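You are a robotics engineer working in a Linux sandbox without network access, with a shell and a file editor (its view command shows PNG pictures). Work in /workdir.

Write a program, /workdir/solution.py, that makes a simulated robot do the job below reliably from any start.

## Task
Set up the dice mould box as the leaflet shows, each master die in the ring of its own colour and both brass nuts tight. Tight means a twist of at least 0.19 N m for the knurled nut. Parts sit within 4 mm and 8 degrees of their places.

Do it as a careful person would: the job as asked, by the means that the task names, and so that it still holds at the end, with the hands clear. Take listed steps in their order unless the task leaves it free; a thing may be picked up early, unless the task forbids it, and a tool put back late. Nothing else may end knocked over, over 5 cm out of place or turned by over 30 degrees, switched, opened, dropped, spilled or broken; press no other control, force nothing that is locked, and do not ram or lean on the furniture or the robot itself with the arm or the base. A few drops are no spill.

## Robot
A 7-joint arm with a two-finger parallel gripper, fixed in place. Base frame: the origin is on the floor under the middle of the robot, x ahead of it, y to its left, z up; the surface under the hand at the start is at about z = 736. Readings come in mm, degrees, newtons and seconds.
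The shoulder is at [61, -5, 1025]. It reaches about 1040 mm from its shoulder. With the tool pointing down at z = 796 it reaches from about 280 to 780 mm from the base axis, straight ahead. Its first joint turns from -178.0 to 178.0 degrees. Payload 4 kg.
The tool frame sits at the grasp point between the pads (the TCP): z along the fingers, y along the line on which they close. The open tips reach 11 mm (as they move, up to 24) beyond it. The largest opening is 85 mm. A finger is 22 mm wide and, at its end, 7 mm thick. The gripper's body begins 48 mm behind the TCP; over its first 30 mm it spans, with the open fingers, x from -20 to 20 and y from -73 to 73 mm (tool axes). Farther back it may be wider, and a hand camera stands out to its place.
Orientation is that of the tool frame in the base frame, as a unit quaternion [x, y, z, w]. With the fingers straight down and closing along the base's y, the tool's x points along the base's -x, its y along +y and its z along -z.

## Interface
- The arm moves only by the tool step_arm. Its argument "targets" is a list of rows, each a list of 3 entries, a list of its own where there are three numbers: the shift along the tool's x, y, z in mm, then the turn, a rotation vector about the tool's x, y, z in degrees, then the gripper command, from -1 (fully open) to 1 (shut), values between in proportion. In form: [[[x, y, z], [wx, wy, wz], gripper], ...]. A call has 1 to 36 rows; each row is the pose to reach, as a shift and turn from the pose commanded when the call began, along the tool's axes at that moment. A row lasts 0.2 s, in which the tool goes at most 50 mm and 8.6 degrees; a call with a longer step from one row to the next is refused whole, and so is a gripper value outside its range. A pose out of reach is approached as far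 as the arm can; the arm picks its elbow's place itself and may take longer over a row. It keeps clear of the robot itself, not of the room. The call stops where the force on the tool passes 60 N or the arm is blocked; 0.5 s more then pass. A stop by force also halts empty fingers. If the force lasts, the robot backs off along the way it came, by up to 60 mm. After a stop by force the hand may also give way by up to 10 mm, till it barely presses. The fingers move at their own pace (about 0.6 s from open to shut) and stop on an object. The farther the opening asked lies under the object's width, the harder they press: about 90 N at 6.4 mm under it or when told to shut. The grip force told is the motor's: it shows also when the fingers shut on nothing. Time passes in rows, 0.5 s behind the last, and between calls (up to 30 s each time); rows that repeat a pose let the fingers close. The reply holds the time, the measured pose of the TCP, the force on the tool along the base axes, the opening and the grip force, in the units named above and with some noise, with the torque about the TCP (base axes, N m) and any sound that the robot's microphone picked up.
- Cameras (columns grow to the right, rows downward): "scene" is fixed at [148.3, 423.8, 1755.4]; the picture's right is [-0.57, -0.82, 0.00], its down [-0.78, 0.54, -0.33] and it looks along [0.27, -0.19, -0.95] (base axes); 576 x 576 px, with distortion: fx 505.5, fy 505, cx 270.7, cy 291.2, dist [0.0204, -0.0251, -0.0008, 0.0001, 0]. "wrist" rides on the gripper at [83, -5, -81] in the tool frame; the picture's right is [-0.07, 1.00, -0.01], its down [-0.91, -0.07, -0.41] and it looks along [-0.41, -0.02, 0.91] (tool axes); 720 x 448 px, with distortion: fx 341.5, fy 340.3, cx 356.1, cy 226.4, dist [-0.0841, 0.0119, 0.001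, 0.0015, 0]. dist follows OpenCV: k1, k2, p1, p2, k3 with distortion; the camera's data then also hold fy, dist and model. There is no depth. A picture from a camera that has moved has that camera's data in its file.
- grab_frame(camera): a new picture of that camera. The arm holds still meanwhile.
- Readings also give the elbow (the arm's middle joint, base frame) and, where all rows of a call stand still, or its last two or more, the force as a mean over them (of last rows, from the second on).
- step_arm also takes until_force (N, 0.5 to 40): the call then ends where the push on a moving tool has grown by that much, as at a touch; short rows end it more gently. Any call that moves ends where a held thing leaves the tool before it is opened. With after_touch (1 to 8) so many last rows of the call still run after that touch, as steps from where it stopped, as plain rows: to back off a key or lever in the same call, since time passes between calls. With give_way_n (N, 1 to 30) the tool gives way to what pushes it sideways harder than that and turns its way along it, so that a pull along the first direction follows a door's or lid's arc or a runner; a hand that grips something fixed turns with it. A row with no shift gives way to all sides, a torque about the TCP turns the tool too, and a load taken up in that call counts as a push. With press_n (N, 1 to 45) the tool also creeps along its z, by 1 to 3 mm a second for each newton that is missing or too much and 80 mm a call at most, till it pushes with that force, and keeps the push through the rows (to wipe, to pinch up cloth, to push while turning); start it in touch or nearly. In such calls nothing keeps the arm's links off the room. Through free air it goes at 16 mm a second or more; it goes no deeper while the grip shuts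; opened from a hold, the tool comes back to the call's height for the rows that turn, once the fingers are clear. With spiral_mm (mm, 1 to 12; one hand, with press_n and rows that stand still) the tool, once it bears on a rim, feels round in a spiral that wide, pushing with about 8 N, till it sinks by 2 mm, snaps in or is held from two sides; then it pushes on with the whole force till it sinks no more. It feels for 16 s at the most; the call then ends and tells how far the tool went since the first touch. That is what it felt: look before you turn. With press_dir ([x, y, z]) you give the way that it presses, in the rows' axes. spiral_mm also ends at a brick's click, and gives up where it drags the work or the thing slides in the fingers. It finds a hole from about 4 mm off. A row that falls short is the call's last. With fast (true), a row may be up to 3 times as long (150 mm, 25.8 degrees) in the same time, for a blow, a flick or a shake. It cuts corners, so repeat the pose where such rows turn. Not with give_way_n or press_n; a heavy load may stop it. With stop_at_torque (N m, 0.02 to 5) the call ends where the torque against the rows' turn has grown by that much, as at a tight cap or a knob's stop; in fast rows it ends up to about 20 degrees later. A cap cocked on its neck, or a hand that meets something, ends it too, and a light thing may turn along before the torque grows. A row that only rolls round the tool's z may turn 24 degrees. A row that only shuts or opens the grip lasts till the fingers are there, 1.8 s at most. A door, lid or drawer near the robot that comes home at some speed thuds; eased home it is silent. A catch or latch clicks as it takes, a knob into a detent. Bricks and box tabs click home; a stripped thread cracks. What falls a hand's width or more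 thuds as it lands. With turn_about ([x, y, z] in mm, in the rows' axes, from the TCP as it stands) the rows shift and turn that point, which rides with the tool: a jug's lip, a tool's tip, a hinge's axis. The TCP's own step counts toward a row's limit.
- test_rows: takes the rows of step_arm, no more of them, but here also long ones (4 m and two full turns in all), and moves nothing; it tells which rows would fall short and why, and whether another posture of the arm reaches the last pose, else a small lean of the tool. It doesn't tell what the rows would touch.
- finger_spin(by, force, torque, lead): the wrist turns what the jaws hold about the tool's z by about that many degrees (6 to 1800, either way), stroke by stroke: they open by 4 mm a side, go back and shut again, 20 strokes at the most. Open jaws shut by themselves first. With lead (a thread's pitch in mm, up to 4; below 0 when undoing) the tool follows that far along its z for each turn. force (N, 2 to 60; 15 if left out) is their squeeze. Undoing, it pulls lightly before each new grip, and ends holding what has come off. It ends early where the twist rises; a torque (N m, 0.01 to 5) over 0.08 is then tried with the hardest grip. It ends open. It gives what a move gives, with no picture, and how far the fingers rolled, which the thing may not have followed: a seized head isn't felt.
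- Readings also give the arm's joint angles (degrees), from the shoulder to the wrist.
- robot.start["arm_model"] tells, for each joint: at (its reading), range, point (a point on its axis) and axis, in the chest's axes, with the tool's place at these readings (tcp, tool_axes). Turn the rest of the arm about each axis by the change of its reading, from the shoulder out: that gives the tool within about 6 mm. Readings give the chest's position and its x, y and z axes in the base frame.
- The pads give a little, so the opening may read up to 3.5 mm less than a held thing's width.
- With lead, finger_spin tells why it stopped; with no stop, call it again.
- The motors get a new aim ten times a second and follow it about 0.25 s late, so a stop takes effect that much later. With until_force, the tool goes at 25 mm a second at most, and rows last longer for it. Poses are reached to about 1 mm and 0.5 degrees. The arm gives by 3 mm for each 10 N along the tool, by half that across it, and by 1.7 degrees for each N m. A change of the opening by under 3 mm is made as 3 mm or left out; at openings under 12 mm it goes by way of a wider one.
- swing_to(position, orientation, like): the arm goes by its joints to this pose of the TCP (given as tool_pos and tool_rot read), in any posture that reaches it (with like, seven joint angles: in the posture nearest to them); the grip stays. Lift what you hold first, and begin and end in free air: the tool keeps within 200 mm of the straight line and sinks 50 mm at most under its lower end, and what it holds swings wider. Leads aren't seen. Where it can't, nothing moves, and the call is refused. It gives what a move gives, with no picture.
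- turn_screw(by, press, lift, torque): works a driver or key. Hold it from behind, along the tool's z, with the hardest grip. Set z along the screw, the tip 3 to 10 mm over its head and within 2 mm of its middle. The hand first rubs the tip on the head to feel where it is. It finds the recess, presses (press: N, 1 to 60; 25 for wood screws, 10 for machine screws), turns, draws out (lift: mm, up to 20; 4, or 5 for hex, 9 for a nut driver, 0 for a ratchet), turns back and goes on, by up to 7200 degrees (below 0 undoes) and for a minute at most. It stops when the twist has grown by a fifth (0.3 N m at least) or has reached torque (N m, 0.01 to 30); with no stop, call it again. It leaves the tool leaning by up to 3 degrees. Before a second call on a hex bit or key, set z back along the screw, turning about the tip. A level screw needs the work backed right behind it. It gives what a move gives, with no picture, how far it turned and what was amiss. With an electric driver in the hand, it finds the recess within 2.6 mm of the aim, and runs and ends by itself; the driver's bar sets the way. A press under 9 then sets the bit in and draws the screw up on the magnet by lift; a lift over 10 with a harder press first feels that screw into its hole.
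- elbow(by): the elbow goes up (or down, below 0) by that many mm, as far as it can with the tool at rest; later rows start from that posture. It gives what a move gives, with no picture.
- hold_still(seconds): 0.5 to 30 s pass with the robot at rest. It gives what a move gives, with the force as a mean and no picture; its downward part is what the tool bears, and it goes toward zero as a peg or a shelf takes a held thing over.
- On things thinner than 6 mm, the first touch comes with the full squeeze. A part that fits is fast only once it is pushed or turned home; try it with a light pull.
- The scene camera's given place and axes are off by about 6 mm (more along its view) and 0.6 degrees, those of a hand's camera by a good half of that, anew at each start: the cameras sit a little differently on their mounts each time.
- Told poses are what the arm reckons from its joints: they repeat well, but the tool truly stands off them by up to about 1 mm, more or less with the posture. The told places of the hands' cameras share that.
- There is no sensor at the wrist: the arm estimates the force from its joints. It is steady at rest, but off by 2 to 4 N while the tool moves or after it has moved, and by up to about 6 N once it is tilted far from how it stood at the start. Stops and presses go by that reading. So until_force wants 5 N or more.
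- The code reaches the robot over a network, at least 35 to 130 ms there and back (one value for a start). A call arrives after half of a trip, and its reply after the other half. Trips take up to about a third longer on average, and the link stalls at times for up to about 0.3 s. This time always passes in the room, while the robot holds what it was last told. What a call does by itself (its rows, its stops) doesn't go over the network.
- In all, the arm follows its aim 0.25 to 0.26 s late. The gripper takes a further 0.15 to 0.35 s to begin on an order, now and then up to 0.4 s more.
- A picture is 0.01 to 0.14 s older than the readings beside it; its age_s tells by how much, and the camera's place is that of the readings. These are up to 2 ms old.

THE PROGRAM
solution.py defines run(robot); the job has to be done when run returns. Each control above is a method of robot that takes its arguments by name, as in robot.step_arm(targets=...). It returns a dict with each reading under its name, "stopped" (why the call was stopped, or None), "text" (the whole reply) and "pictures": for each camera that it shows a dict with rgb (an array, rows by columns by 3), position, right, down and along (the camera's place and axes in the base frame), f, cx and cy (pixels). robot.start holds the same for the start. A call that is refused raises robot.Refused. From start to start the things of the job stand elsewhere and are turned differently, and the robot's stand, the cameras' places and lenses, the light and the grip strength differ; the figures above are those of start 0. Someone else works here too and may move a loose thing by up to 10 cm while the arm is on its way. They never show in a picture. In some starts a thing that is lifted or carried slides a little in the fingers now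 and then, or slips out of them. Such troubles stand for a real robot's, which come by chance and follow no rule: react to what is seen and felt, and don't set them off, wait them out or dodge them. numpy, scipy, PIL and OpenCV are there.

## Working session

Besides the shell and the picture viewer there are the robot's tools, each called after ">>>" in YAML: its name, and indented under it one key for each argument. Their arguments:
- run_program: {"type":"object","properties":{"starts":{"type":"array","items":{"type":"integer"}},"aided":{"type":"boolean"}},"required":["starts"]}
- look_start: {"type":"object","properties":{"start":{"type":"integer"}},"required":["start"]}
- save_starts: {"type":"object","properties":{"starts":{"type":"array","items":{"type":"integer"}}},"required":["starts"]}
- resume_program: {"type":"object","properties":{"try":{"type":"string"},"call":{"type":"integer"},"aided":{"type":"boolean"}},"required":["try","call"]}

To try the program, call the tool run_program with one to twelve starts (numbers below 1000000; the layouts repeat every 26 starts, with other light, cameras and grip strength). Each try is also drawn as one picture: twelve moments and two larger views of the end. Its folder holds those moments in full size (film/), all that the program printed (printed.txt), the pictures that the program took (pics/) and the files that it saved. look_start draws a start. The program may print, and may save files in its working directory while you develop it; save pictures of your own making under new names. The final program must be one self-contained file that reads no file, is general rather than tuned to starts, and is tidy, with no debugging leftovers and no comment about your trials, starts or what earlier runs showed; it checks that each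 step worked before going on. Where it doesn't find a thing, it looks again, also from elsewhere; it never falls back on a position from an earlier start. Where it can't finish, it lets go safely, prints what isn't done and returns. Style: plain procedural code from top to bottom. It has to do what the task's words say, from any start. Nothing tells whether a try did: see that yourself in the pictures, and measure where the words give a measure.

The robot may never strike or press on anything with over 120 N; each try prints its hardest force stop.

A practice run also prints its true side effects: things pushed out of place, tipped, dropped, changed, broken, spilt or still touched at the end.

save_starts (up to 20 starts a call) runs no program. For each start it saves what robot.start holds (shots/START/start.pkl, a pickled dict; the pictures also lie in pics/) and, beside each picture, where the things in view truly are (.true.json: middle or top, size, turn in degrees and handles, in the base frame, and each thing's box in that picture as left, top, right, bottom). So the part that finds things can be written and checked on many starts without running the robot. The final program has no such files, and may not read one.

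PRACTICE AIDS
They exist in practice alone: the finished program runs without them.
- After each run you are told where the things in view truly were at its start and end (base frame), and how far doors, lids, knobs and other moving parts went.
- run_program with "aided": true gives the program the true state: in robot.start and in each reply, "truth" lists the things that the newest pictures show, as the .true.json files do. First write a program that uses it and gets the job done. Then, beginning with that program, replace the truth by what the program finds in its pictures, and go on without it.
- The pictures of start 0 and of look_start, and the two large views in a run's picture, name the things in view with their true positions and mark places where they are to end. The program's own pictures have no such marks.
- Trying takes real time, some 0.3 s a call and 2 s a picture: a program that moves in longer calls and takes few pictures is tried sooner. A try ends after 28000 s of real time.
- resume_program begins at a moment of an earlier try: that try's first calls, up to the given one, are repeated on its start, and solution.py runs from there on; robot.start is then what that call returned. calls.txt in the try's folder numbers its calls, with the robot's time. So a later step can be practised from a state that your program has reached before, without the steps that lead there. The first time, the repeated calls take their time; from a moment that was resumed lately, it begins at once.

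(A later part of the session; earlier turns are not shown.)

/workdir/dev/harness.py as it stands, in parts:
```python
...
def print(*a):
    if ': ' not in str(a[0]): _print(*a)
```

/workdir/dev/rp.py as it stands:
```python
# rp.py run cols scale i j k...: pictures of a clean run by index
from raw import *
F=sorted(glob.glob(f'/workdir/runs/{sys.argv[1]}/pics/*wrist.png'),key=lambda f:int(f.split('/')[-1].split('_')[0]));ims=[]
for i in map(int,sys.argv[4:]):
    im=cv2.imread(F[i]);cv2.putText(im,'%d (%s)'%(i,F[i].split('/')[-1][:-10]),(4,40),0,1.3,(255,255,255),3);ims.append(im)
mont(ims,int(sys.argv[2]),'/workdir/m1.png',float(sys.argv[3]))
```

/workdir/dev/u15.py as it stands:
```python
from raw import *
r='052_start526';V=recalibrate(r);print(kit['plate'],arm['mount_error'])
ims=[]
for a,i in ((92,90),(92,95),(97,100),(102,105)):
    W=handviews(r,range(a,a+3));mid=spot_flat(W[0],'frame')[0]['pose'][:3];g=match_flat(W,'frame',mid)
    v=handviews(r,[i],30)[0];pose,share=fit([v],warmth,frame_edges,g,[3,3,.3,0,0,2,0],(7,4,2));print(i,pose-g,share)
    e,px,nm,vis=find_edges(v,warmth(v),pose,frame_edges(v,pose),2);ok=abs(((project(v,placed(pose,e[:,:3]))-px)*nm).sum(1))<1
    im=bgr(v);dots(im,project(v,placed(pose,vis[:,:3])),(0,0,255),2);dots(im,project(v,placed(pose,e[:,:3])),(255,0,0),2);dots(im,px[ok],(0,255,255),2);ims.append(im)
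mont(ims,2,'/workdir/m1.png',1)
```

>>> run_program:
  starts: [525,528,529,530,531,532,533,534,535,536,537,538]

```text
start 525: the program ran to its end; ended at 2377 s after 1300 calls; force stops 0; side effects: none; picture: runs/054_start525/film.png
truly, at the start (base frame, mm): mould plate middle [566.0, 193.0, 773.0], turned -71.0 degrees; four-sided master die middle [364.0, 417.0, 750.0], turned -88.0 degrees; six-sided master die middle [595.0, 430.0, 754.0], turned 166.0 degrees; eight-sided master die middle [564.0, 490.0, 754.0], turned -155.0 degrees; ten-sided master die middle [696.0, 353.0, 753.0], turned -175.0 degrees; percentile master die middle [641.0, 493.0, 753.0], turned 92.0 degrees; twelve-sided master die middle [580.0, 609.0, 753.0], turned 15.0 degrees; twenty-sided master die middle [548.0, 444.0, 754.0], turned -135.0 degrees; register cone middle [434.0, 196.0, 744.0], turned 59.0 degrees; register cone middle [562.0, 352.0, 744.0], turned 126.0 degrees; register cone middle [402.0, 166.0, 744.0], turned -47.0 degrees; register cone middle [553.0, 409.0, 744.0], turned 86.0 degrees; short mould wall middle [580.0, -108.0, 764.0], turned -83.0 degrees; short mould wall middle [619.0, -104.0, 764.0], turned -83.0 degrees; long mould wall middle [658.0, -99.0, 764.0], turned -83.0 degrees; long mould wall middle [697.0, -94.0, 764.0], turned -83.0 degrees
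truly, at the end (base frame, mm): mould plate middle [556.0, 192.0, 773.0], turned -80.0 degrees; four-sided master die middle [529.0, 238.0, 761.0], turned 169.0 degrees; six-sided master die middle [535.0, 205.0, 766.0], turned -132.0 degrees; eight-sided master die middle [541.0, 173.0, 765.0], turned 80.0 degrees; ten-sided master die middle [547.0, 140.0, 764.0], turned 150.0 degrees; percentile master die middle [568.0, 228.0, 764.0], turned 121.0 degrees; twelve-sided master die middle [574.0, 195.0, 764.0], turned 42.0 degrees; twenty-sided master die middle [580.0, 162.0, 765.0], turned 180.0 degrees; register cone middle [580.0, 269.0, 755.0], turned 40.0 degrees; register cone middle [508.0, 256.0, 755.0], turned -99.0 degrees; register cone middle [604.0, 128.0, 755.0], turned -64.0 degrees; short mould wall middle [543.0, 275.0, 767.0], turned 10.0 degrees; short mould wall middle [571.0, 109.0, 767.0], turned 10.0 degrees; long mould wall middle [508.0, 184.0, 767.0], turned 100.0 degrees; long mould wall middle [604.0, 200.0, 767.0], turned 100.0 degrees; clamp frame middle [557.0, 192.0, 803.0], turned 100.0 degrees
fitting the green die: it is not where it was seen
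fitting a cone: it slipped out of the fingers
The first nut bears a twist of 0.47 N m.
The second nut bears a twist of 0.53 N m.
The first nut bears a twist of 0.70 N m.
The second nut bears a twist of 0.66 N m.
The mould box is set up and both nuts are tight.

start 528: the program ran to its end; ended at 2189 s after 1216 calls; force stops 0; side effects: none; picture: runs/054_start528/film.png
truly, at the start (base frame, mm): mould plate middle [622.0, 138.0, 790.0], turned 87.0 degrees; four-sided master die middle [465.0, 351.0, 766.0], turned -91.0 degrees; six-sided master die middle [834.0, 321.0, 771.0], turned -124.0 degrees; eight-sided master die middle [603.0, 430.0, 770.0], turned 138.0 degrees; ten-sided master die middle [721.0, 363.0, 769.0], turned 136.0 degrees; percentile master die middle [760.0, 522.0, 769.0], turned 4.0 degrees; twelve-sided master die middle [651.0, 435.0, 769.0], turned 140.0 degrees; twenty-sided master die middle [489.0, 172.0, 770.0], turned -6.0 degrees; register cone middle [621.0, 378.0, 760.0], turned -56.0 degrees; register cone middle [733.0, 207.0, 760.0], turned -41.0 degrees; register cone middle [627.0, 286.0, 760.0], turned -144.0 degrees; register cone middle [480.0, 458.0, 760.0], turned -112.0 degrees; short mould wall middle [551.0, -137.0, 780.0], turned -90.0 degrees; short mould wall middle [591.0, -137.0, 780.0], turned -90.0 degrees; long mould wall middle [631.0, -137.0, 780.0], turned -90.0 degrees; long mould wall middle [671.0, -137.0, 780.0], turned -90.0 degrees
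truly, at the end (base frame, mm): mould plate middle [619.0, 138.0, 790.0], turned 86.0 degrees; four-sided master die middle [635.0, 85.0, 778.0], turned 160.0 degrees; six-sided master die middle [637.0, 119.0, 782.0], turned -91.0 degrees; eight-sided master die middle [639.0, 154.0, 781.0], turned -174.0 degrees; ten-sided master die middle [642.0, 188.0, 781.0], turned -65.0 degrees; percentile master die middle [599.0, 105.0, 781.0], turned -8.0 degrees; twelve-sided master die middle [601.0, 139.0, 781.0], turned 157.0 degrees; twenty-sided master die middle [603.0, 173.0, 781.0], turned -17.0 degrees; register cone middle [652.0, 62.0, 771.0], turned -154.0 degrees; register cone middle [577.0, 67.0, 771.0], turned -67.0 degrees; register cone middle [586.0, 213.0, 771.0], turned -177.0 degrees; register cone middle [661.0, 209.0, 771.0], turned -117.0 degrees; short mould wall middle [613.0, 52.0, 784.0], turned -4.0 degrees; short mould wall middle [624.0, 224.0, 784.0], turned -4.0 degrees; long mould wall middle [669.0, 134.0, 784.0], turned 86.0 degrees; long mould wall middle [569.0, 141.0, 784.0], turned 86.0 degrees
fitting the green die: it slipped out of the fingers
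fitting the green die: it slipped out of the fingers
fitting the green die: it is not where it was seen
fitting a frame: it is not where it was seen
The first nut bears a twist of 0.35 N m.
The second nut bears a twist of 0.41 N m.
The first nut bears a twist of 0.33 N m.
The second nut bears a twist of 0.24 N m.
The mould box is set up and both nuts are tight.

start 529: the program ran to its end; ended at 3144 s after 1624 calls; force stops 0; side effects: none; picture: runs/054_start529/film.png
truly, at the start (base frame, mm): mould plate middle [534.0, 140.0, 771.0], turned -113.0 degrees; four-sided master die middle [730.0, 484.0, 749.0], turned -83.0 degrees; six-sided master die middle [380.0, 348.0, 753.0], turned 43.0 degrees; eight-sided master die middle [593.0, 628.0, 752.0], turned -90.0 degrees; ten-sided master die middle [532.0, 366.0, 751.0], turned -85.0 degrees; percentile master die middle [572.0, 544.0, 751.0], turned 4.0 degrees; twelve-sided master die middle [507.0, 542.0, 752.0], turned -95.0 degrees; twenty-sided master die middle [554.0, 491.0, 752.0], turned -67.0 degrees; register cone middle [489.0, 458.0, 742.0], turned 63.0 degrees; register cone middle [638.0, 389.0, 742.0], turned -113.0 degrees; register cone middle [476.0, 352.0, 742.0], turned -162.0 degrees; register cone middle [657.0, 527.0, 742.0], turned 137.0 degrees; short mould wall middle [506.0, -96.0, 762.0], turned -95.0 degrees; short mould wall middle [545.0, -99.0, 762.0], turned -95.0 degrees; long mould wall middle [584.0, -103.0, 762.0], turned -95.0 degrees; long mould wall middle [623.0, -106.0, 762.0], turned -95.0 degrees
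truly, at the end (base frame, mm): mould plate middle [534.0, 140.0, 771.0], turned -113.0 degrees; four-sided master die middle [537.0, 193.0, 760.0], turned -3.0 degrees; six-sided master die middle [524.0, 162.0, 764.0], turned 62.0 degrees; eight-sided master die middle [511.0, 131.0, 763.0], turned -70.0 degrees; ten-sided master die middle [497.0, 101.0, 762.0], turned -115.0 degrees; percentile master die middle [563.0, 164.0, 762.0], turned -105.0 degrees; twelve-sided master die middle [551.0, 133.0, 763.0], turned -110.0 degrees; twenty-sided master die middle [538.0, 102.0, 763.0], turned -106.0 degrees; register cone middle [596.0, 191.0, 754.0], turned -8.0 degrees; register cone middle [540.0, 60.0, 754.0], turned 163.0 degrees; register cone middle [529.0, 220.0, 754.0], turned -131.0 degrees; short mould wall middle [568.0, 217.0, 766.0], turned 157.0 degrees; short mould wall middle [502.0, 63.0, 766.0], turned -23.0 degrees; long mould wall middle [490.0, 159.0, 766.0], turned 67.0 degrees; long mould wall middle [579.0, 121.0, 765.0], turned 67.0 degrees; clamp frame middle [535.0, 140.0, 801.0], turned -113.0 degrees
fitting the pink die: it slipped out of the fingers
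fitting the red die: it slipped out of the fingers
fitting a cone: it slipped out of the fingers
fitting a short wall: it slipped out of the fingers
fitting a short wall: it slipped out of the fingers
fitting a short wall: it slipped out of the fingers
fitting a nut: it slipped out of the fingers
fitting a nut: it slipped out of the fingers
fitting a nut: it slipped out of the fingers
The first nut bears a twist of 0.39 N m.
The second nut bears a twist of 0.62 N m.
The first nut bears a twist of 0.56 N m.
The second nut bears a twist of 0.62 N m.
The mould box is set up and both nuts are tight.

start 530: the program ran to its end; ended at 1971 s after 1150 calls; force stops 0; side effects: none; picture: runs/054_start530/film.png
truly, at the start (base frame, mm): mould plate middle [509.0, 181.0, 788.0], turned 15.0 degrees; four-sided master die middle [614.0, 313.0, 765.0], turned 177.0 degrees; six-sided master die middle [851.0, 481.0, 769.0], turned -145.0 degrees; eight-sided master die middle [590.0, 357.0, 769.0], turned 34.0 degrees; ten-sided master die middle [496.0, 328.0, 768.0], turned -22.0 degrees; percentile master die middle [539.0, 411.0, 768.0], turned -105.0 degrees; twelve-sided master die middle [609.0, 464.0, 768.0], turned 61.0 degrees; twenty-sided master die middle [707.0, 437.0, 769.0], turned 20.0 degrees; register cone middle [424.0, 412.0, 759.0], turned 177.0 degrees; register cone middle [689.0, 376.0, 759.0], turned 11.0 degrees; register cone middle [460.0, 333.0, 759.0], turned 137.0 degrees; register cone middle [539.0, 568.0, 759.0], turned 15.0 degrees; short mould wall middle [518.0, -154.0, 779.0], turned -95.0 degrees; short mould wall middle [558.0, -157.0, 779.0], turned -95.0 degrees; long mould wall middle [598.0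, -161.0, 779.0], turned -95.0 degrees; long mould wall middle [638.0, -165.0, 779.0], turned -95.0 degrees
truly, at the end (base frame, mm): mould plate middle [512.0, 197.0, 788.0], turned -12.0 degrees; four-sided master die middle [457.0, 188.0, 776.0], turned 152.0 degrees; six-sided master die middle [491.0, 181.0, 781.0], turned 142.0 degrees; eight-sided master die middle [524.0, 174.0, 780.0], turned -12.0 degrees; ten-sided master die middle [558.0, 167.0, 779.0], turned -87.0 degrees; percentile master die middle [481.0, 221.0, 779.0], turned -143.0 degrees; twelve-sided master die middle [515.0, 214.0, 780.0], turned 25.0 degrees; twenty-sided master die middle [549.0, 207.0, 780.0], turned -7.0 degrees; register cone middle [432.0, 175.0, 770.0], turned 162.0 degrees; register cone middle [447.0, 248.0, 770.0], turned -19.0 degrees; register cone middle [591.0, 218.0, 770.0], turned 87.0 degrees; register cone middle [576.0, 145.0, 770.0], turned -91.0 degrees; short mould wall middle [427.0, 215.0, 783.0], turned 78.0 degrees; short mould wall middle [597.0, 180.0, 783.0], turned 78.0 degrees; long mould wall middle [501.0, 148.0, 783.0], turned -12.0 degrees; long mould wall middle [521.0, 246.0, 783.0], turned -12.0 degrees
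fitting a cone: it is not where it was seen
The first nut bears a twist of 0.21 N m.
The second nut bears a twist of 0.39 N m.
The first nut bears a twist of 0.29 N m.
The second nut bears a twist of 0.28 N m.
The mould box is set up and both nuts are tight.

start 531: the program ran to its end; ended at 2624 s after 1433 calls; force stops 0; side effects: none; picture: runs/054_start531/film.png
truly, at the start (base frame, mm): mould plate middle [550.0, 77.0, 771.0], turned -77.0 degrees; four-sided master die middle [649.0, -74.0, 748.0], turned 110.0 degrees; six-sided master die middle [726.0, 261.0, 752.0], turned -12.0 degrees; eight-sided master die middle [550.0, 256.0, 751.0], turned 59.0 degrees; ten-sided master die middle [436.0, 336.0, 750.0], turned 142.0 degrees; percentile master die middle [414.0, 287.0, 750.0], turned -28.0 degrees; twelve-sided master die middle [502.0, 284.0, 751.0], turned 48.0 degrees; twenty-sided master die middle [658.0, 254.0, 751.0], turned 30.0 degrees; register cone middle [395.0, 142.0, 741.0], turned 71.0 degrees; register cone middle [823.0, 275.0, 741.0], turned -161.0 degrees; register cone middle [598.0, 284.0, 741.0], turned 43.0 degrees; register cone middle [695.0, 312.0, 741.0], turned 159.0 degrees; short mould wall middle [486.0, -196.0, 762.0], turned -95.0 degrees; short mould wall middle [526.0, -200.0, 762.0], turned -95.0 degrees; long mould wall middle [567.0, -204.0, 762.0], turned -95.0 degrees; long mould wall middle [607.0, -208.0, 762.0], turned -95.0 degrees
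truly, at the end (base frame, mm): mould plate middle [548.0, 81.0, 771.0], turned -78.0 degrees; four-sided master die middle [518.0, 129.0, 759.0], turned 54.0 degrees; six-sided master die middle [526.0, 94.0, 764.0], turned -113.0 degrees; eight-sided master die middle [533.0, 60.0, 763.0], turned -46.0 degrees; ten-sided master die middle [540.0, 26.0, 762.0], turned 98.0 degrees; percentile master die middle [559.0, 120.0, 762.0], turned -112.0 degrees; twelve-sided master die middle [567.0, 85.0, 762.0], turned -33.0 degrees; twenty-sided master die middle [574.0, 51.0, 763.0], turned 5.0 degrees; register cone middle [528.0, 1.0, 753.0], turned 105.0 degrees; register cone middle [495.0, 146.0, 753.0], turned 145.0 degrees; register cone middle [602.0, 17.0, 753.0], turned 27.0 degrees; register cone middle [569.0, 163.0, 753.0], turned 146.0 degrees; short mould wall middle [530.0, 167.0, 765.0], turned 12.0 degrees; short mould wall middle [568.0, -4.0, 765.0], turned 12.0 degrees; long mould wall middle [498.0, 70.0, 765.0], turned -78.0 degrees; long mould wall middle [598.0, 92.0, 765.0], turned -78.0 degrees
fitting a frame: it is not where it was seen
fitting a frame: it is not where it was seen
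fitting a frame: it is not where it was seen
fitting a frame: it is not where it was seen
fitting a frame: it is not where it was seen
fitting a frame: it is not where it was seen
fitting a frame: it is not where it was seen
fitting a frame: it is not where it was seen
fitting a frame: it is not where it was seen
fitting a frame: it is not where it was seen
fitting a frame: it is not where it was seen
fitting a frame: it is not where it was seen
fitting a frame: it is not where it was seen
fitting a frame: it is not where it was seen
fitting a frame: it is not where it was seen
The first nut bears a twist of 0.54 N m.
The second nut bears a twist of 0.60 N m.
The first nut bears a twist of 0.67 N m.
The second nut bears a twist of 0.49 N m.
The mould box is set up and both nuts are tight.

start 532: the program ran to its end; ended at 1865 s after 1144 calls; force stops 0; side effects: none; picture: runs/054_start532/film.png
truly, at the start (base frame, mm): mould plate middle [457.0, -1.0, 782.0], turned -114.0 degrees; four-sided master die middle [623.0, 196.0, 757.0], turned 31.0 degrees; six-sided master die middle [523.0, 335.0, 762.0], turned 89.0 degrees; eight-sided master die middle [767.0, 410.0, 761.0], turned 23.0 degrees; ten-sided master die middle [422.0, 492.0, 760.0], turned -94.0 degrees; percentile master die middle [594.0, 243.0, 760.0], turned 63.0 degrees; twelve-sided master die middle [730.0, 251.0, 761.0], turned -1.0 degrees; twenty-sided master die middle [616.0, 84.0, 761.0], turned -145.0 degrees; register cone middle [767.0, 259.0, 751.0], turned -142.0 degrees; register cone middle [719.0, 382.0, 751.0], turned 87.0 degrees; register cone middle [524.0, 403.0, 751.0], turned -61.0 degrees; register cone middle [531.0, 469.0, 751.0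], turned 83.0 degrees; short mould wall middle [539.0, -213.0, 772.0], turned -91.0 degrees; short mould wall middle [580.0, -214.0, 772.0], turned -91.0 degrees; long mould wall middle [622.0, -215.0, 772.0], turned -91.0 degrees; long mould wall middle [664.0, -215.0, 772.0], turned -91.0 degrees
truly, at the end (base frame, mm): mould plate middle [459.0, -11.0, 782.0], turned -124.0 degrees; four-sided master die middle [473.0, 45.0, 769.0], turned 82.0 degrees; six-sided master die middle [452.0, 15.0, 774.0], turned 109.0 degrees; eight-sided master die middle [433.0, -14.0, 773.0], turned 49.0 degrees; ten-sided master die middle [412.0, -44.0, 772.0], turned -167.0 degrees; percentile master die middle [494.0, 8.0, 772.0], turned 65.0 degrees; twelve-sided master die middle [474.0, -21.0, 773.0], turned 5.0 degrees; twenty-sided master die middle [454.0, -51.0, 773.0], turned -173.0 degrees; register cone middle [384.0, -53.0, 763.0], turned -151.0 degrees; register cone middle [534.0, 31.0, 763.0], turned 68.0 degrees; register cone middle [469.0, 74.0, 763.0], turned 179.0 degrees; register cone middle [449.0, -96.0, 763.0], turned 19.0 degrees; short mould wall middle [509.0, 64.0, 776.0], turned -34.0 degrees; short mould wall middle [409.0, -85.0, 776.0], turned -34.0 degrees; long mould wall middle [416.0, 19.0, 776.0], turned 56.0 degrees; long mould wall middle [502.0, -40.0, 776.0], turned 56.0 degrees
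The first nut bears a twist of 0.47 N m.
The second nut bears a twist of 0.21 N m.
The first nut bears a twist of 0.65 N m.
The second nut bears a twist of 0.39 N m.
The mould box is set up and both nuts are tight.

start 533: the program ran to its end; ended at 2056 s after 1243 calls; force stops 0; side effects: none; picture: runs/054_start533/film.png
truly, at the start (base frame, mm): mould plate middle [546.0, 128.0, 777.0], turned -67.0 degrees; four-sided master die middle [421.0, 48.0, 754.0], turned -35.0 degrees; six-sided master die middle [704.0, 481.0, 758.0], turned -156.0 degrees; eight-sided master die middle [576.0, 348.0, 758.0], turned -79.0 degrees; ten-sided master die middle [591.0, 287.0, 757.0], turned -4.0 degrees; percentile master die middle [524.0, 531.0, 757.0], turned -165.0 degrees; twelve-sided master die middle [502.0, 370.0, 757.0], turned -178.0 degrees; twenty-sided master die middle [448.0, 417.0, 758.0], turned 81.0 degrees; register cone middle [654.0, 428.0, 748.0], turned 96.0 degrees; register cone middle [406.0, 337.0, 748.0], turned -3.0 degrees; register cone middle [667.0, 187.0, 748.0], turned 88.0 degrees; register cone middle [518.0, 319.0, 748.0], turned 145.0 degrees; short mould wall middle [551.0, -193.0, 768.0], turned -85.0 degrees; short mould wall middle [591.0, -189.0, 768.0], turned -85.0 degrees; long mould wall middle [631.0, -186.0, 768.0], turned -85.0 degrees; long mould wall middle [670.0, -182.0, 768.0], turned -85.0 degrees
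truly, at the end (base frame, mm): mould plate middle [551.0, 130.0, 777.0], turned -83.0 degrees; four-sided master die middle [526.0, 178.0, 765.0], turned -98.0 degrees; six-sided master die middle [530.0, 144.0, 770.0], turned 87.0 degrees; eight-sided master die middle [534.0, 110.0, 769.0], turned 163.0 degrees; ten-sided master die middle [538.0, 77.0, 768.0], turned -39.0 degrees; percentile master die middle [565.0, 166.0, 768.0], turned 94.0 degrees; twelve-sided master die middle [569.0, 132.0, 769.0], turned 88.0 degrees; twenty-sided master die middle [573.0, 98.0, 769.0], turned 20.0 degrees; register cone middle [506.0, 198.0, 759.0], turned 23.0 degrees; register cone middle [579.0, 206.0, 759.0], turned -40.0 degrees; register cone middle [596.0, 62.0, 759.0], turned 77.0 degrees; register cone middle [523.0, 53.0, 759.0], turned 163.0 degrees; short mould wall middle [542.0, 215.0, 772.0], turned 6.0 degrees; short mould wall middle [561.0, 45.0, 771.0], turned 7.0 degrees; long mould wall middle [502.0, 124.0, 772.0], turned -83.0 degrees; long mould wall middle [601.0, 136.0, 771.0], turned -83.0 degrees
fitting the purple die: it is not where it was seen
The first nut bears a twist of 0.42 N m.
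The second nut bears a twist of 0.40 N m.
The first nut bears a twist of 0.53 N m.
The second nut bears a twist of 0.76 N m.
The mould box is set up and both nuts are tight.

start 534: the program ran to its end; ended at 1892 s after 1130 calls; force stops 0; side effects: none; picture: runs/054_start534/film.png
truly, at the start (base frame, mm): mould plate middle [597.0, 159.0, 784.0], turned -83.0 degrees; four-sided master die middle [403.0, 604.0, 760.0], turned 57.0 degrees; six-sided master die middle [458.0, 470.0, 764.0], turned 94.0 degrees; eight-sided master die middle [456.0, 508.0, 764.0], turned -32.0 degrees; ten-sided master die middle [444.0, 2.0, 763.0], turned 56.0 degrees; percentile master die middle [791.0, 466.0, 763.0], turned 46.0 degrees; twelve-sided master die middle [382.0, 322.0, 763.0], turned -24.0 degrees; twenty-sided master die middle [472.0, 369.0, 764.0], turned 49.0 degrees; register cone middle [359.0, 402.0, 754.0], turned 118.0 degrees; register cone middle [422.0, 251.0, 754.0], turned -120.0 degrees; register cone middle [604.0, 389.0, 754.0], turned 47.0 degrees; register cone middle [566.0, 422.0, 754.0], turned -41.0 degrees; short mould wall middle [556.0, -137.0, 774.0], turned -86.0 degrees; short mould wall middle [596.0, -135.0, 774.0], turned -86.0 degrees; long mould wall middle [637.0, -132.0, 774.0], turned -86.0 degrees; long mould wall middle [677.0, -130.0, 774.0], turned -86.0 degrees
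truly, at the end (base frame, mm): mould plate middle [598.0, 159.0, 784.0], turned -83.0 degrees; four-sided master die middle [573.0, 209.0, 772.0], turned -58.0 degrees; six-sided master die middle [576.0, 174.0, 776.0], turned 143.0 degrees; eight-sided master die middle [581.0, 140.0, 775.0], turned -2.0 degrees; ten-sided master die middle [585.0, 105.0, 774.0], turned 63.0 degrees; percentile master die middle [612.0, 196.0, 774.0], turned 49.0 degrees; twelve-sided master die middle [616.0, 162.0, 775.0], turned -2.0 degrees; twenty-sided master die middle [620.0, 127.0, 775.0], turned 14.0 degrees; register cone middle [569.0, 81.0, 765.0], turned 115.0 degrees; register cone middle [626.0, 238.0, 765.0], turned 51.0 degrees; register cone middle [552.0, 228.0, 765.0], turned -27.0 degrees; register cone middle [644.0, 89.0, 765.0], turned -74.0 degrees; short mould wall middle [587.0, 246.0, 778.0], turned 7.0 degrees; short mould wall middle [609.0, 72.0, 778.0], turned 7.0 degrees; long mould wall middle [547.0, 153.0, 778.0], turned 97.0 degrees; long mould wall middle [648.0, 166.0, 778.0], turned 97.0 degrees
fitting a cone: it slipped out of the fingers
The first nut bears a twist of 0.51 N m.
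The second nut bears a twist of 0.92 N m.
The first nut bears a twist of 0.99 N m.
The second nut bears a twist of 0.77 N m.
The mould box is set up and both nuts are tight.

start 535: the program ran to its end; ended at 2311 s after 1288 calls; force stops 0; side effects: none; picture: runs/054_start535/film.png
truly, at the start (base frame, mm): mould plate middle [542.0, 97.0, 786.0], turned -94.0 degrees; four-sided master die middle [339.0, 495.0, 763.0], turned 59.0 degrees; six-sided master die middle [539.0, 398.0, 767.0], turned 23.0 degrees; eight-sided master die middle [524.0, 274.0, 767.0], turned 55.0 degrees; ten-sided master die middle [377.0, 430.0, 766.0], turned 22.0 degrees; percentile master die middle [739.0, 329.0, 766.0], turned 4.0 degrees; twelve-sided master die middle [600.0, 400.0, 766.0], turned -84.0 degrees; twenty-sided master die middle [680.0, 373.0, 767.0], turned 179.0 degrees; register cone middle [807.0, 252.0, 757.0], turned 77.0 degrees; register cone middle [633.0, 438.0, 757.0], turned 104.0 degrees; register cone middle [433.0, 178.0, 757.0], turned 139.0 degrees; register cone middle [687.0, 257.0, 757.0], turned 142.0 degrees; short mould wall middle [529.0, -181.0, 777.0], turned -86.0 degrees; short mould wall middle [569.0, -179.0, 777.0], turned -86.0 degrees; long mould wall middle [609.0, -176.0, 777.0], turned -86.0 degrees; long mould wall middle [649.0, -173.0, 777.0], turned -86.0 degrees
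truly, at the end (base frame, mm): mould plate middle [540.0, 102.0, 786.0], turned -113.0 degrees; four-sided master die middle [543.0, 157.0, 774.0], turned -55.0 degrees; six-sided master die middle [529.0, 125.0, 779.0], turned 50.0 degrees; eight-sided master die middle [516.0, 93.0, 778.0], turned 61.0 degrees; ten-sided master die middle [502.0, 61.0, 777.0], turned -39.0 degrees; percentile master die middle [570.0, 126.0, 777.0], turned -33.0 degrees; twelve-sided master die middle [557.0, 94.0, 778.0], turned -84.0 degrees; twenty-sided master die middle [543.0, 62.0, 778.0], turned -69.0 degrees; register cone middle [534.0, 184.0, 768.0], turned -9.0 degrees; register cone middle [604.0, 155.0, 768.0], turned 43.0 degrees; register cone middle [545.0, 19.0, 768.0], turned 96.0 degrees; short mould wall middle [574.0, 181.0, 780.0], turned -23.0 degrees; short mould wall middle [506.0, 22.0, 781.0], turned -23.0 degrees; long mould wall middle [494.0, 122.0, 780.0], turned 67.0 degrees; long mould wall middle [586.0, 82.0, 780.0], turned 67.0 degrees; clamp frame middle [541.0, 101.0, 817.0], turned 67.0 degrees
fitting the purple die: it is not where it was seen
fitting the purple die: it slipped out of the fingers
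fitting the pink die: it slipped out of the fingers
The first nut bears a twist of 0.32 N m.
The second nut bears a twist of 0.37 N m.
The first nut bears a twist of 0.32 N m.
The second nut bears a twist of 0.40 N m.
The mould box is set up and both nuts are tight.

start 536: the program ran to its end; ended at 1829 s after 1081 calls; force stops 0; side effects: none; picture: runs/054_start536/film.png
truly, at the start (base frame, mm): mould plate middle [404.0, 100.0, 773.0], turned 116.0 degrees; four-sided master die middle [650.0, 176.0, 749.0], turned -9.0 degrees; six-sided master die middle [801.0, 433.0, 754.0], turned 121.0 degrees; eight-sided master die middle [529.0, 269.0, 753.0], turned 72.0 degrees; ten-sided master die middle [800.0, 146.0, 752.0], turned 36.0 degrees; percentile master die middle [449.0, 338.0, 752.0], turned -103.0 degrees; twelve-sided master die middle [627.0, 378.0, 752.0], turned -36.0 degrees; twenty-sided master die middle [518.0, 373.0, 753.0], turned 155.0 degrees; register cone middle [416.0, 297.0, 743.0], turned 164.0 degrees; register cone middle [623.0, 482.0, 743.0], turned 151.0 degrees; register cone middle [689.0, 238.0, 743.0], turned -117.0 degrees; register cone middle [729.0, 375.0, 743.0], turned 64.0 degrees; short mould wall middle [497.0, -233.0, 763.0], turned -93.0 degrees; short mould wall middle [538.0, -235.0, 763.0], turned -93.0 degrees; long mould wall middle [578.0, -237.0, 763.0], turned -93.0 degrees; long mould wall middle [619.0, -240.0, 763.0], turned -93.0 degrees
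truly, at the end (base frame, mm): mould plate middle [403.0, 99.0, 773.0], turned 116.0 degrees; four-sided master die middle [443.0, 60.0, 761.0], turned -60.0 degrees; six-sided master die middle [428.0, 92.0, 765.0], turned -4.0 degrees; eight-sided master die middle [412.0, 123.0, 765.0], turned -22.0 degrees; ten-sided master die middle [398.0, 155.0, 764.0], turned 51.0 degrees; percentile master die middle [401.0, 60.0, 764.0], turned -179.0 degrees; twelve-sided master die middle [386.0, 91.0, 764.0], turned -104.0 degrees; twenty-sided master die middle [371.0, 123.0, 765.0], turned 142.0 degrees; register cone middle [337.0, 150.0, 755.0], turned 149.0 degrees; register cone middle [405.0, 182.0, 755.0], turned -179.0 degrees; register cone middle [401.0, 15.0, 755.0], turned -142.0 degrees; register cone middle [469.0, 48.0, 755.0], turned 15.0 degrees; short mould wall middle [441.0, 20.0, 767.0], turned 25.0 degrees; short mould wall middle [365.0, 178.0, 767.0], turned 26.0 degrees; long mould wall middle [449.0, 121.0, 767.0], turned -64.0 degrees; long mould wall middle [357.0, 77.0, 767.0], turned -65.0 degrees
The first nut bears a twist of 0.42 N m.
The second nut bears a twist of 0.46 N m.
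The first nut bears a twist of 0.41 N m.
The second nut bears a twist of 0.44 N m.
The mould box is set up and both nuts are tight.

start 537: the program ran to its end; ended at 2227 s after 1250 calls; force stops 0; side effects: none; picture: runs/054_start537/film.png
truly, at the start (base frame, mm): mould plate middle [572.0, 17.0, 779.0], turned -99.0 degrees; four-sided master die middle [634.0, 351.0, 756.0], turned -17.0 degrees; six-sided master die middle [593.0, 255.0, 760.0], turned -6.0 degrees; eight-sided master die middle [420.0, 221.0, 760.0], turned -144.0 degrees; ten-sided master die middle [530.0, 236.0, 759.0], turned -141.0 degrees; percentile master die middle [449.0, 486.0, 759.0], turned 7.0 degrees; twelve-sided master die middle [636.0, 474.0, 759.0], turned -136.0 degrees; twenty-sided master die middle [392.0, 359.0, 760.0], turned -20.0 degrees; register cone middle [831.0, 110.0, 750.0], turned 96.0 degrees; register cone middle [555.0, 366.0, 750.0], turned -54.0 degrees; register cone middle [559.0, 210.0, 750.0], turned 132.0 degrees; register cone middle [751.0, 262.0, 750.0], turned 23.0 degrees; short mould wall middle [518.0, -206.0, 770.0], turned -93.0 degrees; short mould wall middle [557.0, -208.0, 770.0], turned -93.0 degrees; long mould wall middle [596.0, -211.0, 770.0], turned -93.0 degrees; long mould wall middle [635.0, -213.0, 770.0], turned -93.0 degrees
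truly, at the end (base frame, mm): mould plate middle [571.0, 17.0, 779.0], turned -100.0 degrees; four-sided master die middle [562.0, 70.0, 767.0], turned -118.0 degrees; six-sided master die middle [556.0, 37.0, 772.0], turned 48.0 degrees; eight-sided master die middle [550.0, 4.0, 771.0], turned 137.0 degrees; ten-sided master die middle [544.0, -29.0, 770.0], turned -148.0 degrees; percentile master die middle [595.0, 47.0, 770.0], turned 4.0 degrees; twelve-sided master die middle [589.0, 14.0, 770.0], turned -140.0 degrees; twenty-sided master die middle [582.0, -19.0, 771.0], turned -77.0 degrees; register cone middle [549.0, 95.0, 761.0], turned 32.0 degrees; register cone middle [593.0, -60.0, 761.0], turned -101.0 degrees; register cone middle [620.0, 81.0, 761.0], turned 99.0 degrees; register cone middle [522.0, -46.0, 761.0], turned 37.0 degrees; short mould wall middle [587.0, 100.0, 773.0], turned -10.0 degrees; short mould wall middle [555.0, -65.0, 773.0], turned -10.0 degrees; long mould wall middle [523.0, 26.0, 773.0], turned 79.0 degrees; long mould wall middle [619.0, 9.0, 773.0], turned 79.0 degrees
fitting the yellow die: it slipped out of the fingers
The first nut bears a twist of 0.41 N m.
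The second nut bears a twist of 0.84 N m.
The first nut bears a twist of 0.79 N m.
The second nut bears a twist of 1.03 N m.
The mould box is set up and both nuts are tight.

start 538: the program ran to its end; ended at 1837 s after 1084 calls; force stops 0; side effects: none; picture: runs/054_start538/film.png
truly, at the start (base frame, mm): mould plate middle [450.0, 162.0, 772.0], turned -160.0 degrees; four-sided master die middle [851.0, 397.0, 748.0], turned -27.0 degrees; six-sided master die middle [597.0, 350.0, 753.0], turned -83.0 degrees; eight-sided master die middle [690.0, 251.0, 752.0], turned 22.0 degrees; ten-sided master die middle [453.0, 500.0, 751.0], turned 150.0 degrees; percentile master die middle [475.0, -5.0, 751.0], turned 152.0 degrees; twelve-sided master die middle [405.0, 435.0, 751.0], turned -168.0 degrees; twenty-sided master die middle [397.0, 374.0, 752.0], turned 118.0 degrees; register cone middle [376.0, 337.0, 742.0], turned -89.0 degrees; register cone middle [363.0, 365.0, 742.0], turned 127.0 degrees; register cone middle [700.0, 290.0, 742.0], turned 92.0 degrees; register cone middle [613.0, 244.0, 742.0], turned -70.0 degrees; short mould wall middle [513.0, -166.0, 762.0], turned -89.0 degrees; short mould wall middle [553.0, -165.0, 762.0], turned -89.0 degrees; long mould wall middle [593.0, -164.0, 762.0], turned -89.0 degrees; long mould wall middle [633.0, -164.0, 762.0], turned -89.0 degrees
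truly, at the end (base frame, mm): mould plate middle [448.0, 163.0, 772.0], turned -161.0 degrees; four-sided master die middle [491.0, 197.0, 760.0], turned -50.0 degrees; six-sided master die middle [458.0, 186.0, 764.0], turned -97.0 degrees; eight-sided master die middle [425.0, 175.0, 763.0], turned -25.0 degrees; ten-sided master die middle [393.0, 164.0, 763.0], turned 103.0 degrees; percentile master die middle [486.0, 157.0, 763.0], turned 171.0 degrees; twelve-sided master die middle [454.0, 146.0, 763.0], turned 159.0 degrees; twenty-sided master die middle [421.0, 134.0, 763.0], turned 89.0 degrees; register cone middle [529.0, 152.0, 753.0], turned -117.0 degrees; register cone middle [505.0, 222.0, 753.0], turned 131.0 degrees; register cone middle [366.0, 174.0, 753.0], turned -121.0 degrees; short mould wall middle [529.0, 190.0, 766.0], turned 109.0 degrees; short mould wall middle [367.0, 134.0, 766.0], turned 109.0 degrees; long mould wall middle [432.0, 210.0, 766.0], turned 19.0 degrees; long mould wall middle [464.0, 116.0, 766.0], turned 19.0 degrees; clamp frame middle [449.0, 163.0, 802.0], turned -161.0 degrees
fitting a frame: it is not where it was seen
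The first nut bears a twist of 0.43 N m.
The second nut bears a twist of 0.47 N m.
The first nut bears a twist of 0.75 N m.
The second nut bears a twist of 0.85 N m.
The mould box is set up and both nuts are tight.
```

>>> save_starts:
  starts: [531,528,538]

```text
shots/531: start.pkl, pics/000_scene.true.json, pics/000_wrist.true.json
shots/528: start.pkl, pics/000_scene.true.json, pics/000_wrist.true.json
shots/538: start.pkl, pics/000_scene.true.json, pics/000_wrist.true.json
```

```bash
cd /workdir/dev; python3 rp.py 054_start531 6 .33 $(seq 66 89); cat ../src/g_nuts.py
```

```text
# ---------------------------------------------------------------- the nuts

def reach_nut(robot, stud):
    """Put the open fingers round the nut on a stud, with the wrist wound back; returns its gap to the frame, as felt."""
    if not track_plate(look_at(robot, on_plate([*1.1 * stud, 0, 0])[:3], 300), kit["plate"]):
        find_plate_again(robot)
    scale, top = kit["scale"], on_plate([*stud, STUD_HEIGHT - SEAT_DEPTHS["nut"] + HEIGHTS["nut"], 0])[:3]
    axes = hand(bearing(top) + STROKE / 2)
    frame = feel(robot, on_plate([np.sign(stud[0]) * GROOVE[0], WINDOW[1], FRAME_HEIGHT, 0])[:3], axes)
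    foot = feel(robot, top, axes) - HEIGHTS["nut"] * scale
    say('# NOTE gap %.2f frame %.2f' % (foot - frame, frame - on_plate([0, 0, FRAME_HEIGHT, 0])[2]))
    height = foot + PAD_HEIGHTS["nut"] * scale + tip_reach(WIDTHS["nut"])
    set_jaws(robot, WIDTHS["nut"] * scale + 11)
    if lower(robot, height, force=9, pace=4) > height + 2:
        raise Setback("the fingers met something on their way to the nut")
    return foot - frame


def grip_nut(robot):
    width = set_jaws(robot, 0)
    if abs(width - WIDTHS["nut"] * kit["scale"]) > 4:
        raise Setback("the nut is not between the fingers")
    return width


def open_round_nut(robot):
    set_jaws(robot, WIDTHS["nut"] * kit["scale"] + 9)


def run_down(robot, stud):
    """Spin a nut most of its way down to the frame; True if it was there already."""
    gap = reach_nut(robot, stud)
    angle = 360 / PITCH * (0.85 * gap - 0.45) if gap > 0.75 else 0
    strokes = int(np.ceil(angle / STROKE))
    for _ in range(strokes):
        grip_nut(robot)
        free = roll(robot, angle / strokes, angle / strokes * PITCH / 360, stop_at_torque=0.35)
        open_round_nut(robot)
        say('# NOTE stroke %.0f' % (angle / strokes), '' if free else 'STOP')
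        if not free:
            break
        roll(robot, -angle / strokes)
    lift(robot, 55)
    return strokes == 0


def bear_down(robot, force):
    step(robot, np.zeros((8, 2, 3)), press_n=force)


def twist_after(robot, angle, **options):
    """Turn on by an angle, slowing toward its end, and read the twist."""
    step(robot, [(UP * part * PITCH / 360, UP * part) for part in angle * np.array([0.6, 0.9, 1])], **options)
    return arm["reading"]["torque"][2]


def follow_plate(view, stud):
    """Bring the plate's pose up to date, by a picture of the frame, after it may have swung round a stud."""
    pivots = [on_plate([*stud, FRAME_HEIGHT, -angle]) for angle in range(0, 13, 3)]
    pose, share = max((fit([view], warmth, frame_edges, np.r_[placed(pivot, [*-stud, 0]), pivot[3:]], [2, 2, 0.3, 0, 0, 2, 0], (10, 6, 3, 2))
                       for pivot in pivots), key=lambda result: result[1])
    if share > 0.35:
        kit["plate"][[0, 1, 5]] = pose[[0, 1, 5]]
    else: say('# NOTE yaw share %.2f' % share)  #DBG


def tighten(robot, stud):
    """Turn a nut on in short steps, for one stroke at most; True once it has borne more than the twist that is asked.

    That is so when the mean of the last readings is over it by more than their noise, or when the nut's knurl forces
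    the jaws apart. The hand bears down meanwhile, so that the loose plate does not swing along too soon.
    """
    reach_nut(robot, stud)
    idle = [twist_after(robot, angle) for angle in (8, -8) * 10]
    noise, yaw, turned = max(np.std(idle), 0.06), kit["plate"][5], 0
    while grip_nut(robot) > FLATS * kit["scale"] and turned < 45:
        open_round_nut(robot)
        roll(robot, 9)
        turned += 9
    press = arm["reading"]["grip_force"] / 4.5
    bear_down(robot, press)
    widths, twists, swung, tight = [arm["reading"]["gripper_width"]], [0.0], 0.0, False
    while not tight and turned < STROKE - 10 and swung < 12:
        angle = 1 if swung > 1.5 else 3 if np.mean(twists[-2:]) > 0.12 else 8
        twists.append(twist_after(robot, angle, press_n=press) - np.mean(idle))
        widths.append(arm["reading"]["gripper_width"])
        follow_plate(snapshot(robot), stud)
        turned, swung = turned + angle, wrap(yaw - kit["plate"][5])
        doubt = (3 if swung < 6 else 1) * noise
        tight = widths[-1] > min(widths) + 0.7 or any(np.mean(twists[-count:]) > TIGHT + doubt * np.sqrt(2 / count + 1 / len(idle))
                                                      for count in range(3, len(twists)))
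        say('# twist %.0f %.2f' % (turned, twists[-1]), '%.0f' % swung if swung > 1 else '')
    say('# NOTE tight', tight, turned, swung, 'idle %.2f %.2f' % (np.mean(idle), np.std(idle)), 'press %.0f' % press, widths[0], min(widths), widths[-1])
    if tight and swung < 1.5:
        twists.append(twist_after(robot, 5, press_n=press) - np.mean(idle))
    bear_down(robot, 1)
    open_round_nut(robot)
    lift(robot, 55)
    if tight:
        print(f"The {'first' if stud[0] > 0 else 'second'} nut bears a twist of {np.mean(twists[1:][-3:]):.2f} N m.")
    return bool(tight)
```

View /workdir/m1.png

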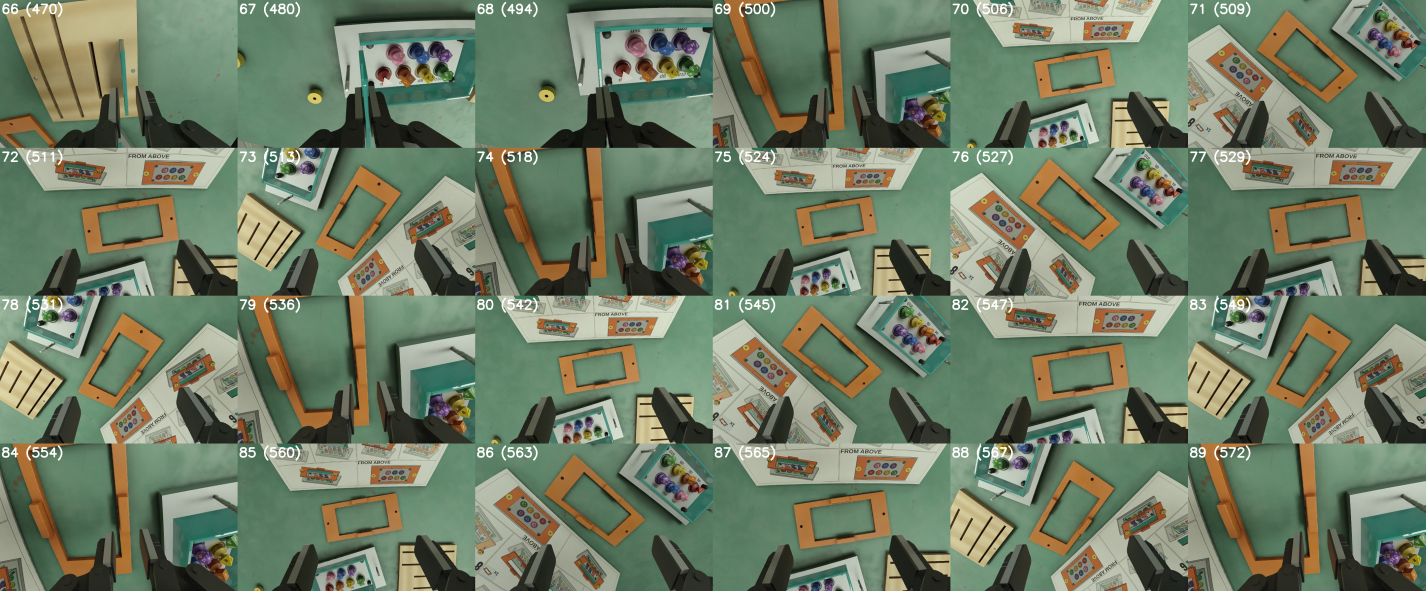

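```bash
cd /workdir/dev; sed -i "s/^r='052_start526'/r=sys.argv[1]/; s/^for a,i in .*/for a,i in eval(sys.argv[2]):/" u15.py; python3 u15.py 054_start531 "(71,69),(71,74),(76,79),(81,84)"
```

```text
[549.72  77.93 748.66  -0.     0.14 -76.92   0.98] [-1.4  -3.23  4.18 -0.23 -0.09  0.07]
# flat frame [735.98   2.72 738.48   0.74  -0.18  95.43] agree 0.76 share 0.92
69 [ 0.54 -1.07  0.34  0.    0.   -0.09  0.  ] 0.6511627906976745
# flat frame [735.98   2.72 738.48   0.74  -0.18  95.43] agree 0.76 share 0.92
74 [ 0.6  -1.14  0.37  0.    0.   -0.06  0.  ] 0.6341463414634146
# flat frame [736.06   2.61 738.37   0.58  -0.17  95.42] agree 0.75 share 0.94
79 [ 0.54 -0.87  0.53  0.    0.   -0.05  0.  ] 0.6190476190476191
# flat frame [736.09   2.6  738.21   0.46  -0.12  95.38] agree 0.74 share 0.94
84 [ 0.46 -0.82  0.29  0.    0.   -0.02  0.  ] 0.6428571428571429
```

View /workdir/m1.png

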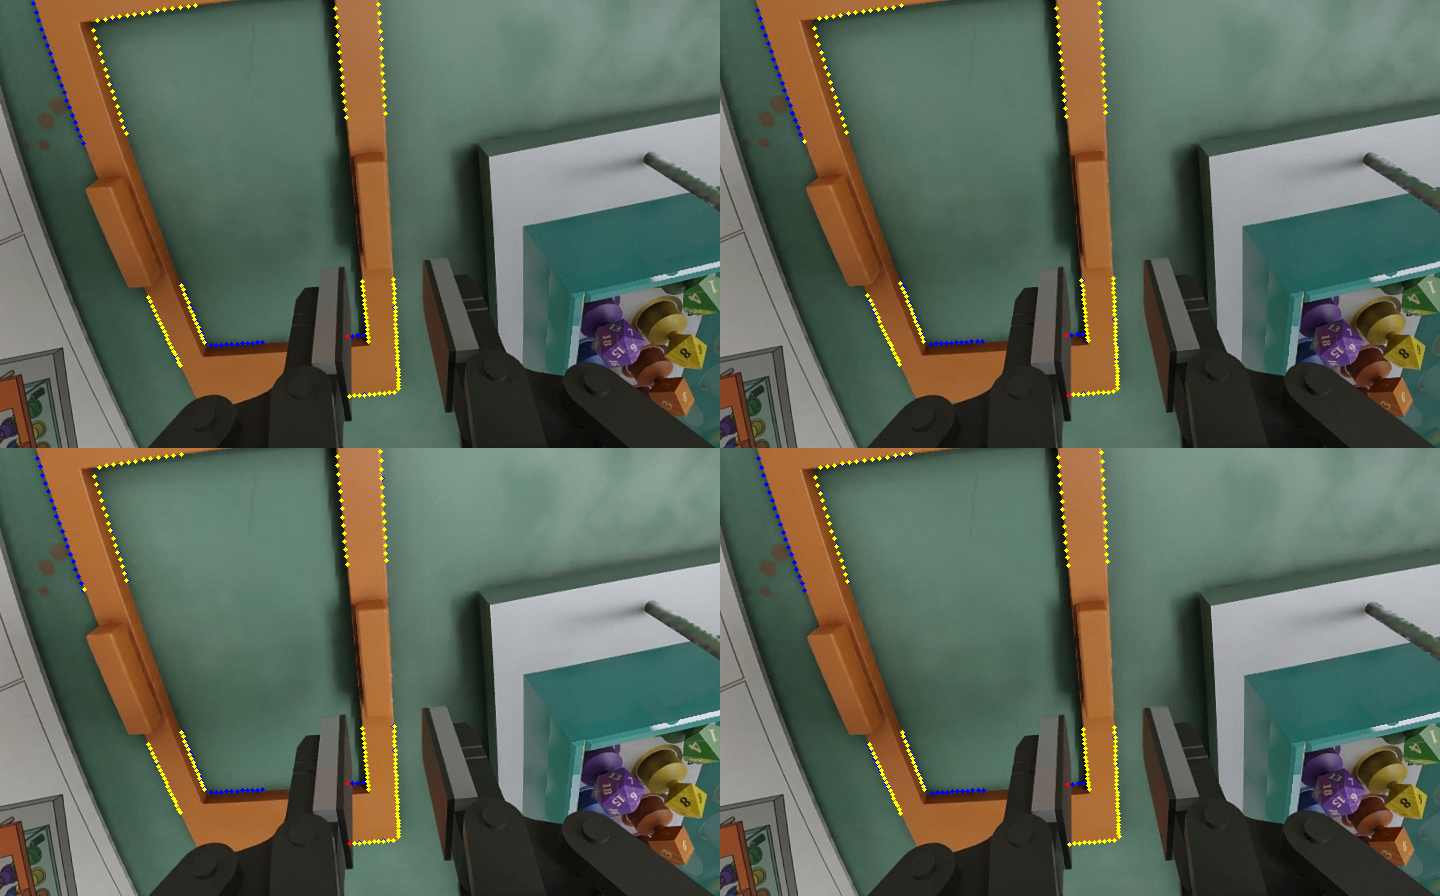

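```bash
cd /workdir/dev; cat > u17.py <<'E'
import glob,re,numpy as np
np.set_printoptions(precision=2,suppress=True,linewidth=170)
R={}
for f in sorted(glob.glob('/workdir/runs/0[2-5]*/trace.txt')):
    run=f.split('/')[-2];step=''
    if run[:3]<'028': continue
    for l in open(f):
        if l.startswith('## '): step=' '.join(l.split()[1:-1]).replace('fitting ','');step=re.sub(r'the \w+ die','die',step)
        m=re.match(r'# (frame|hold|plate|wall|rack) .*\] ([\d.]+)$',l.strip())
        if m: R.setdefault((m[1],step),[]).append((round(float(m[2]),2),run[:3]+'_'+run[9:]))
for k in sorted(R):
    x=sorted(R[k]);print(k,len(x),'med',x[len(x)//2][0],' '.join('%.2f'%a for a,b in x[:16]))
E
python3 u17.py;  python3 rp.py 054_start528 8 .25 $(seq 90 113); cp ../m1.png ../m2.png; python3 rp.py 054_start538 8 .25 $(seq 66 81); python3 -c "
import cv2,numpy as np
cv2.imwrite('../m1.png',np.vstack([cv2.imread('../m2.png'),cv2.imread('../m1.png')]))"
```

```text
('frame', 'a frame') 51 med 0.92 0.00 0.01 0.01 0.70 0.80 0.80 0.84 0.84 0.84 0.84 0.84 0.84 0.85 0.85 0.86 0.86
('frame', 'finding the kit') 58 med 0.98 0.84 0.86 0.87 0.87 0.88 0.88 0.88 0.88 0.88 0.90 0.90 0.91 0.91 0.92 0.92 0.93
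('hold', 'a frame') 44 med 0.8 0.67 0.68 0.69 0.69 0.70 0.70 0.70 0.70 0.70 0.70 0.71 0.71 0.72 0.74 0.74 0.75
('hold', 'die') 167 med 1.0 0.71 0.73 0.80 0.80 0.82 0.83 0.83 0.83 0.84 0.85 0.85 0.85 0.86 0.86 0.87 0.88
('plate', '') 5 med 0.98 0.95 0.98 0.98 1.00 1.00
('plate', 'a cone') 209 med 0.96 0.84 0.84 0.85 0.87 0.88 0.88 0.88 0.88 0.88 0.89 0.89 0.89 0.89 0.89 0.89 0.90
('plate', 'a frame') 88 med 1.0 0.94 0.94 0.95 0.95 0.95 0.96 0.96 0.96 0.96 0.96 0.96 0.97 0.97 0.98 0.98 0.98
('plate', 'a long wall') 199 med 0.98 0.70 0.82 0.83 0.83 0.84 0.85 0.85 0.86 0.87 0.87 0.87 0.87 0.87 0.88 0.88 0.88
('plate', 'a nut') 197 med 0.99 0.14 0.84 0.86 0.87 0.87 0.88 0.89 0.90 0.90 0.90 0.90 0.91 0.91 0.91 0.91 0.92
('plate', 'a short wall') 187 med 0.97 0.72 0.81 0.82 0.84 0.85 0.88 0.88 0.89 0.91 0.91 0.91 0.91 0.92 0.92 0.92 0.92
('plate', 'die') 333 med 0.98 0.76 0.83 0.85 0.86 0.86 0.86 0.87 0.87 0.87 0.87 0.88 0.88 0.88 0.88 0.89 0.89
('plate', 'down') 9 med 1.0 1.00 1.00 1.00 1.00 1.00 1.00 1.00 1.00 1.02
('plate', 'e') 6 med 1.0 0.97 0.99 0.99 1.00 1.00 1.00
('plate', 'experiment') 63 med 0.47 0.06 0.06 0.06 0.07 0.09 0.09 0.09 0.10 0.11 0.11 0.12 0.13 0.13 0.16 0.36 0.40
('plate', 'p') 2 med 1.0 1.00 1.00
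('plate', 'r') 79 med 1.0 0.03 0.03 0.04 0.12 0.18 0.25 0.25 0.26 0.27 0.29 0.38 0.39 0.41 0.43 0.58 0.79
('plate', 'running a nut down') 213 med 1.0 0.60 0.84 0.87 0.87 0.87 0.91 0.91 0.91 0.92 0.92 0.92 0.93 0.93 0.93 0.93 0.94
('plate', 'running the first nut down') 6 med 1.0 0.96 0.99 1.00 1.00 1.00 1.07
('plate', 'running the second nut down') 2 med 1.03 0.98 1.03
('plate', 's') 12 med 1.0 0.93 0.98 1.00 1.00 1.00 1.00 1.00 1.00 1.00 1.00 1.00 1.00
('plate', 'second') 3 med 1.0 1.00 1.00 1.01
('plate', 't') 12 med 1.0 0.93 0.98 0.98 1.00 1.00 1.00 1.00 1.00 1.00 1.00 1.00 1.03
('plate', 'tightening a nut') 103 med 0.99 0.09 0.12 0.12 0.13 0.13 0.13 0.14 0.18 0.23 0.46 0.47 0.51 0.54 0.56 0.57 0.57
('plate', 'tightening the first nut') 3 med 0.6 0.03 0.60 0.99
('plate', 'tightening the second nut') 3 med 0.63 0.15 0.63 1.01
('plate', 'undo') 56 med 0.34 0.00 0.00 0.01 0.01 0.01 0.01 0.02 0.02 0.02 0.03 0.04 0.04 0.04 0.05 0.05 0.07
('rack', 'finding the kit') 58 med 0.98 0.77 0.77 0.82 0.82 0.86 0.86 0.88 0.89 0.89 0.90 0.91 0.91 0.91 0.91 0.92 0.92
('wall', 'a long wall') 119 med 0.92 0.00 0.16 0.18 0.25 0.27 0.29 0.40 0.44 0.44 0.44 0.44 0.44 0.45 0.46 0.47 0.47
('wall', 'a short wall') 108 med 0.98 0.36 0.50 0.56 0.56 0.62 0.64 0.64 0.64 0.64 0.64 0.64 0.64 0.64 0.64 0.64 0.64
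('wall', 'cycle') 6 med 0.9 0.64 0.64 0.89 0.90 0.92 1.00
('wall', 'topple') 23 med 0.93 0.64 0.64 0.64 0.64 0.64 0.88 0.90 0.90 0.91 0.92 0.92 0.93 0.94 0.96 0.98 0.98
```

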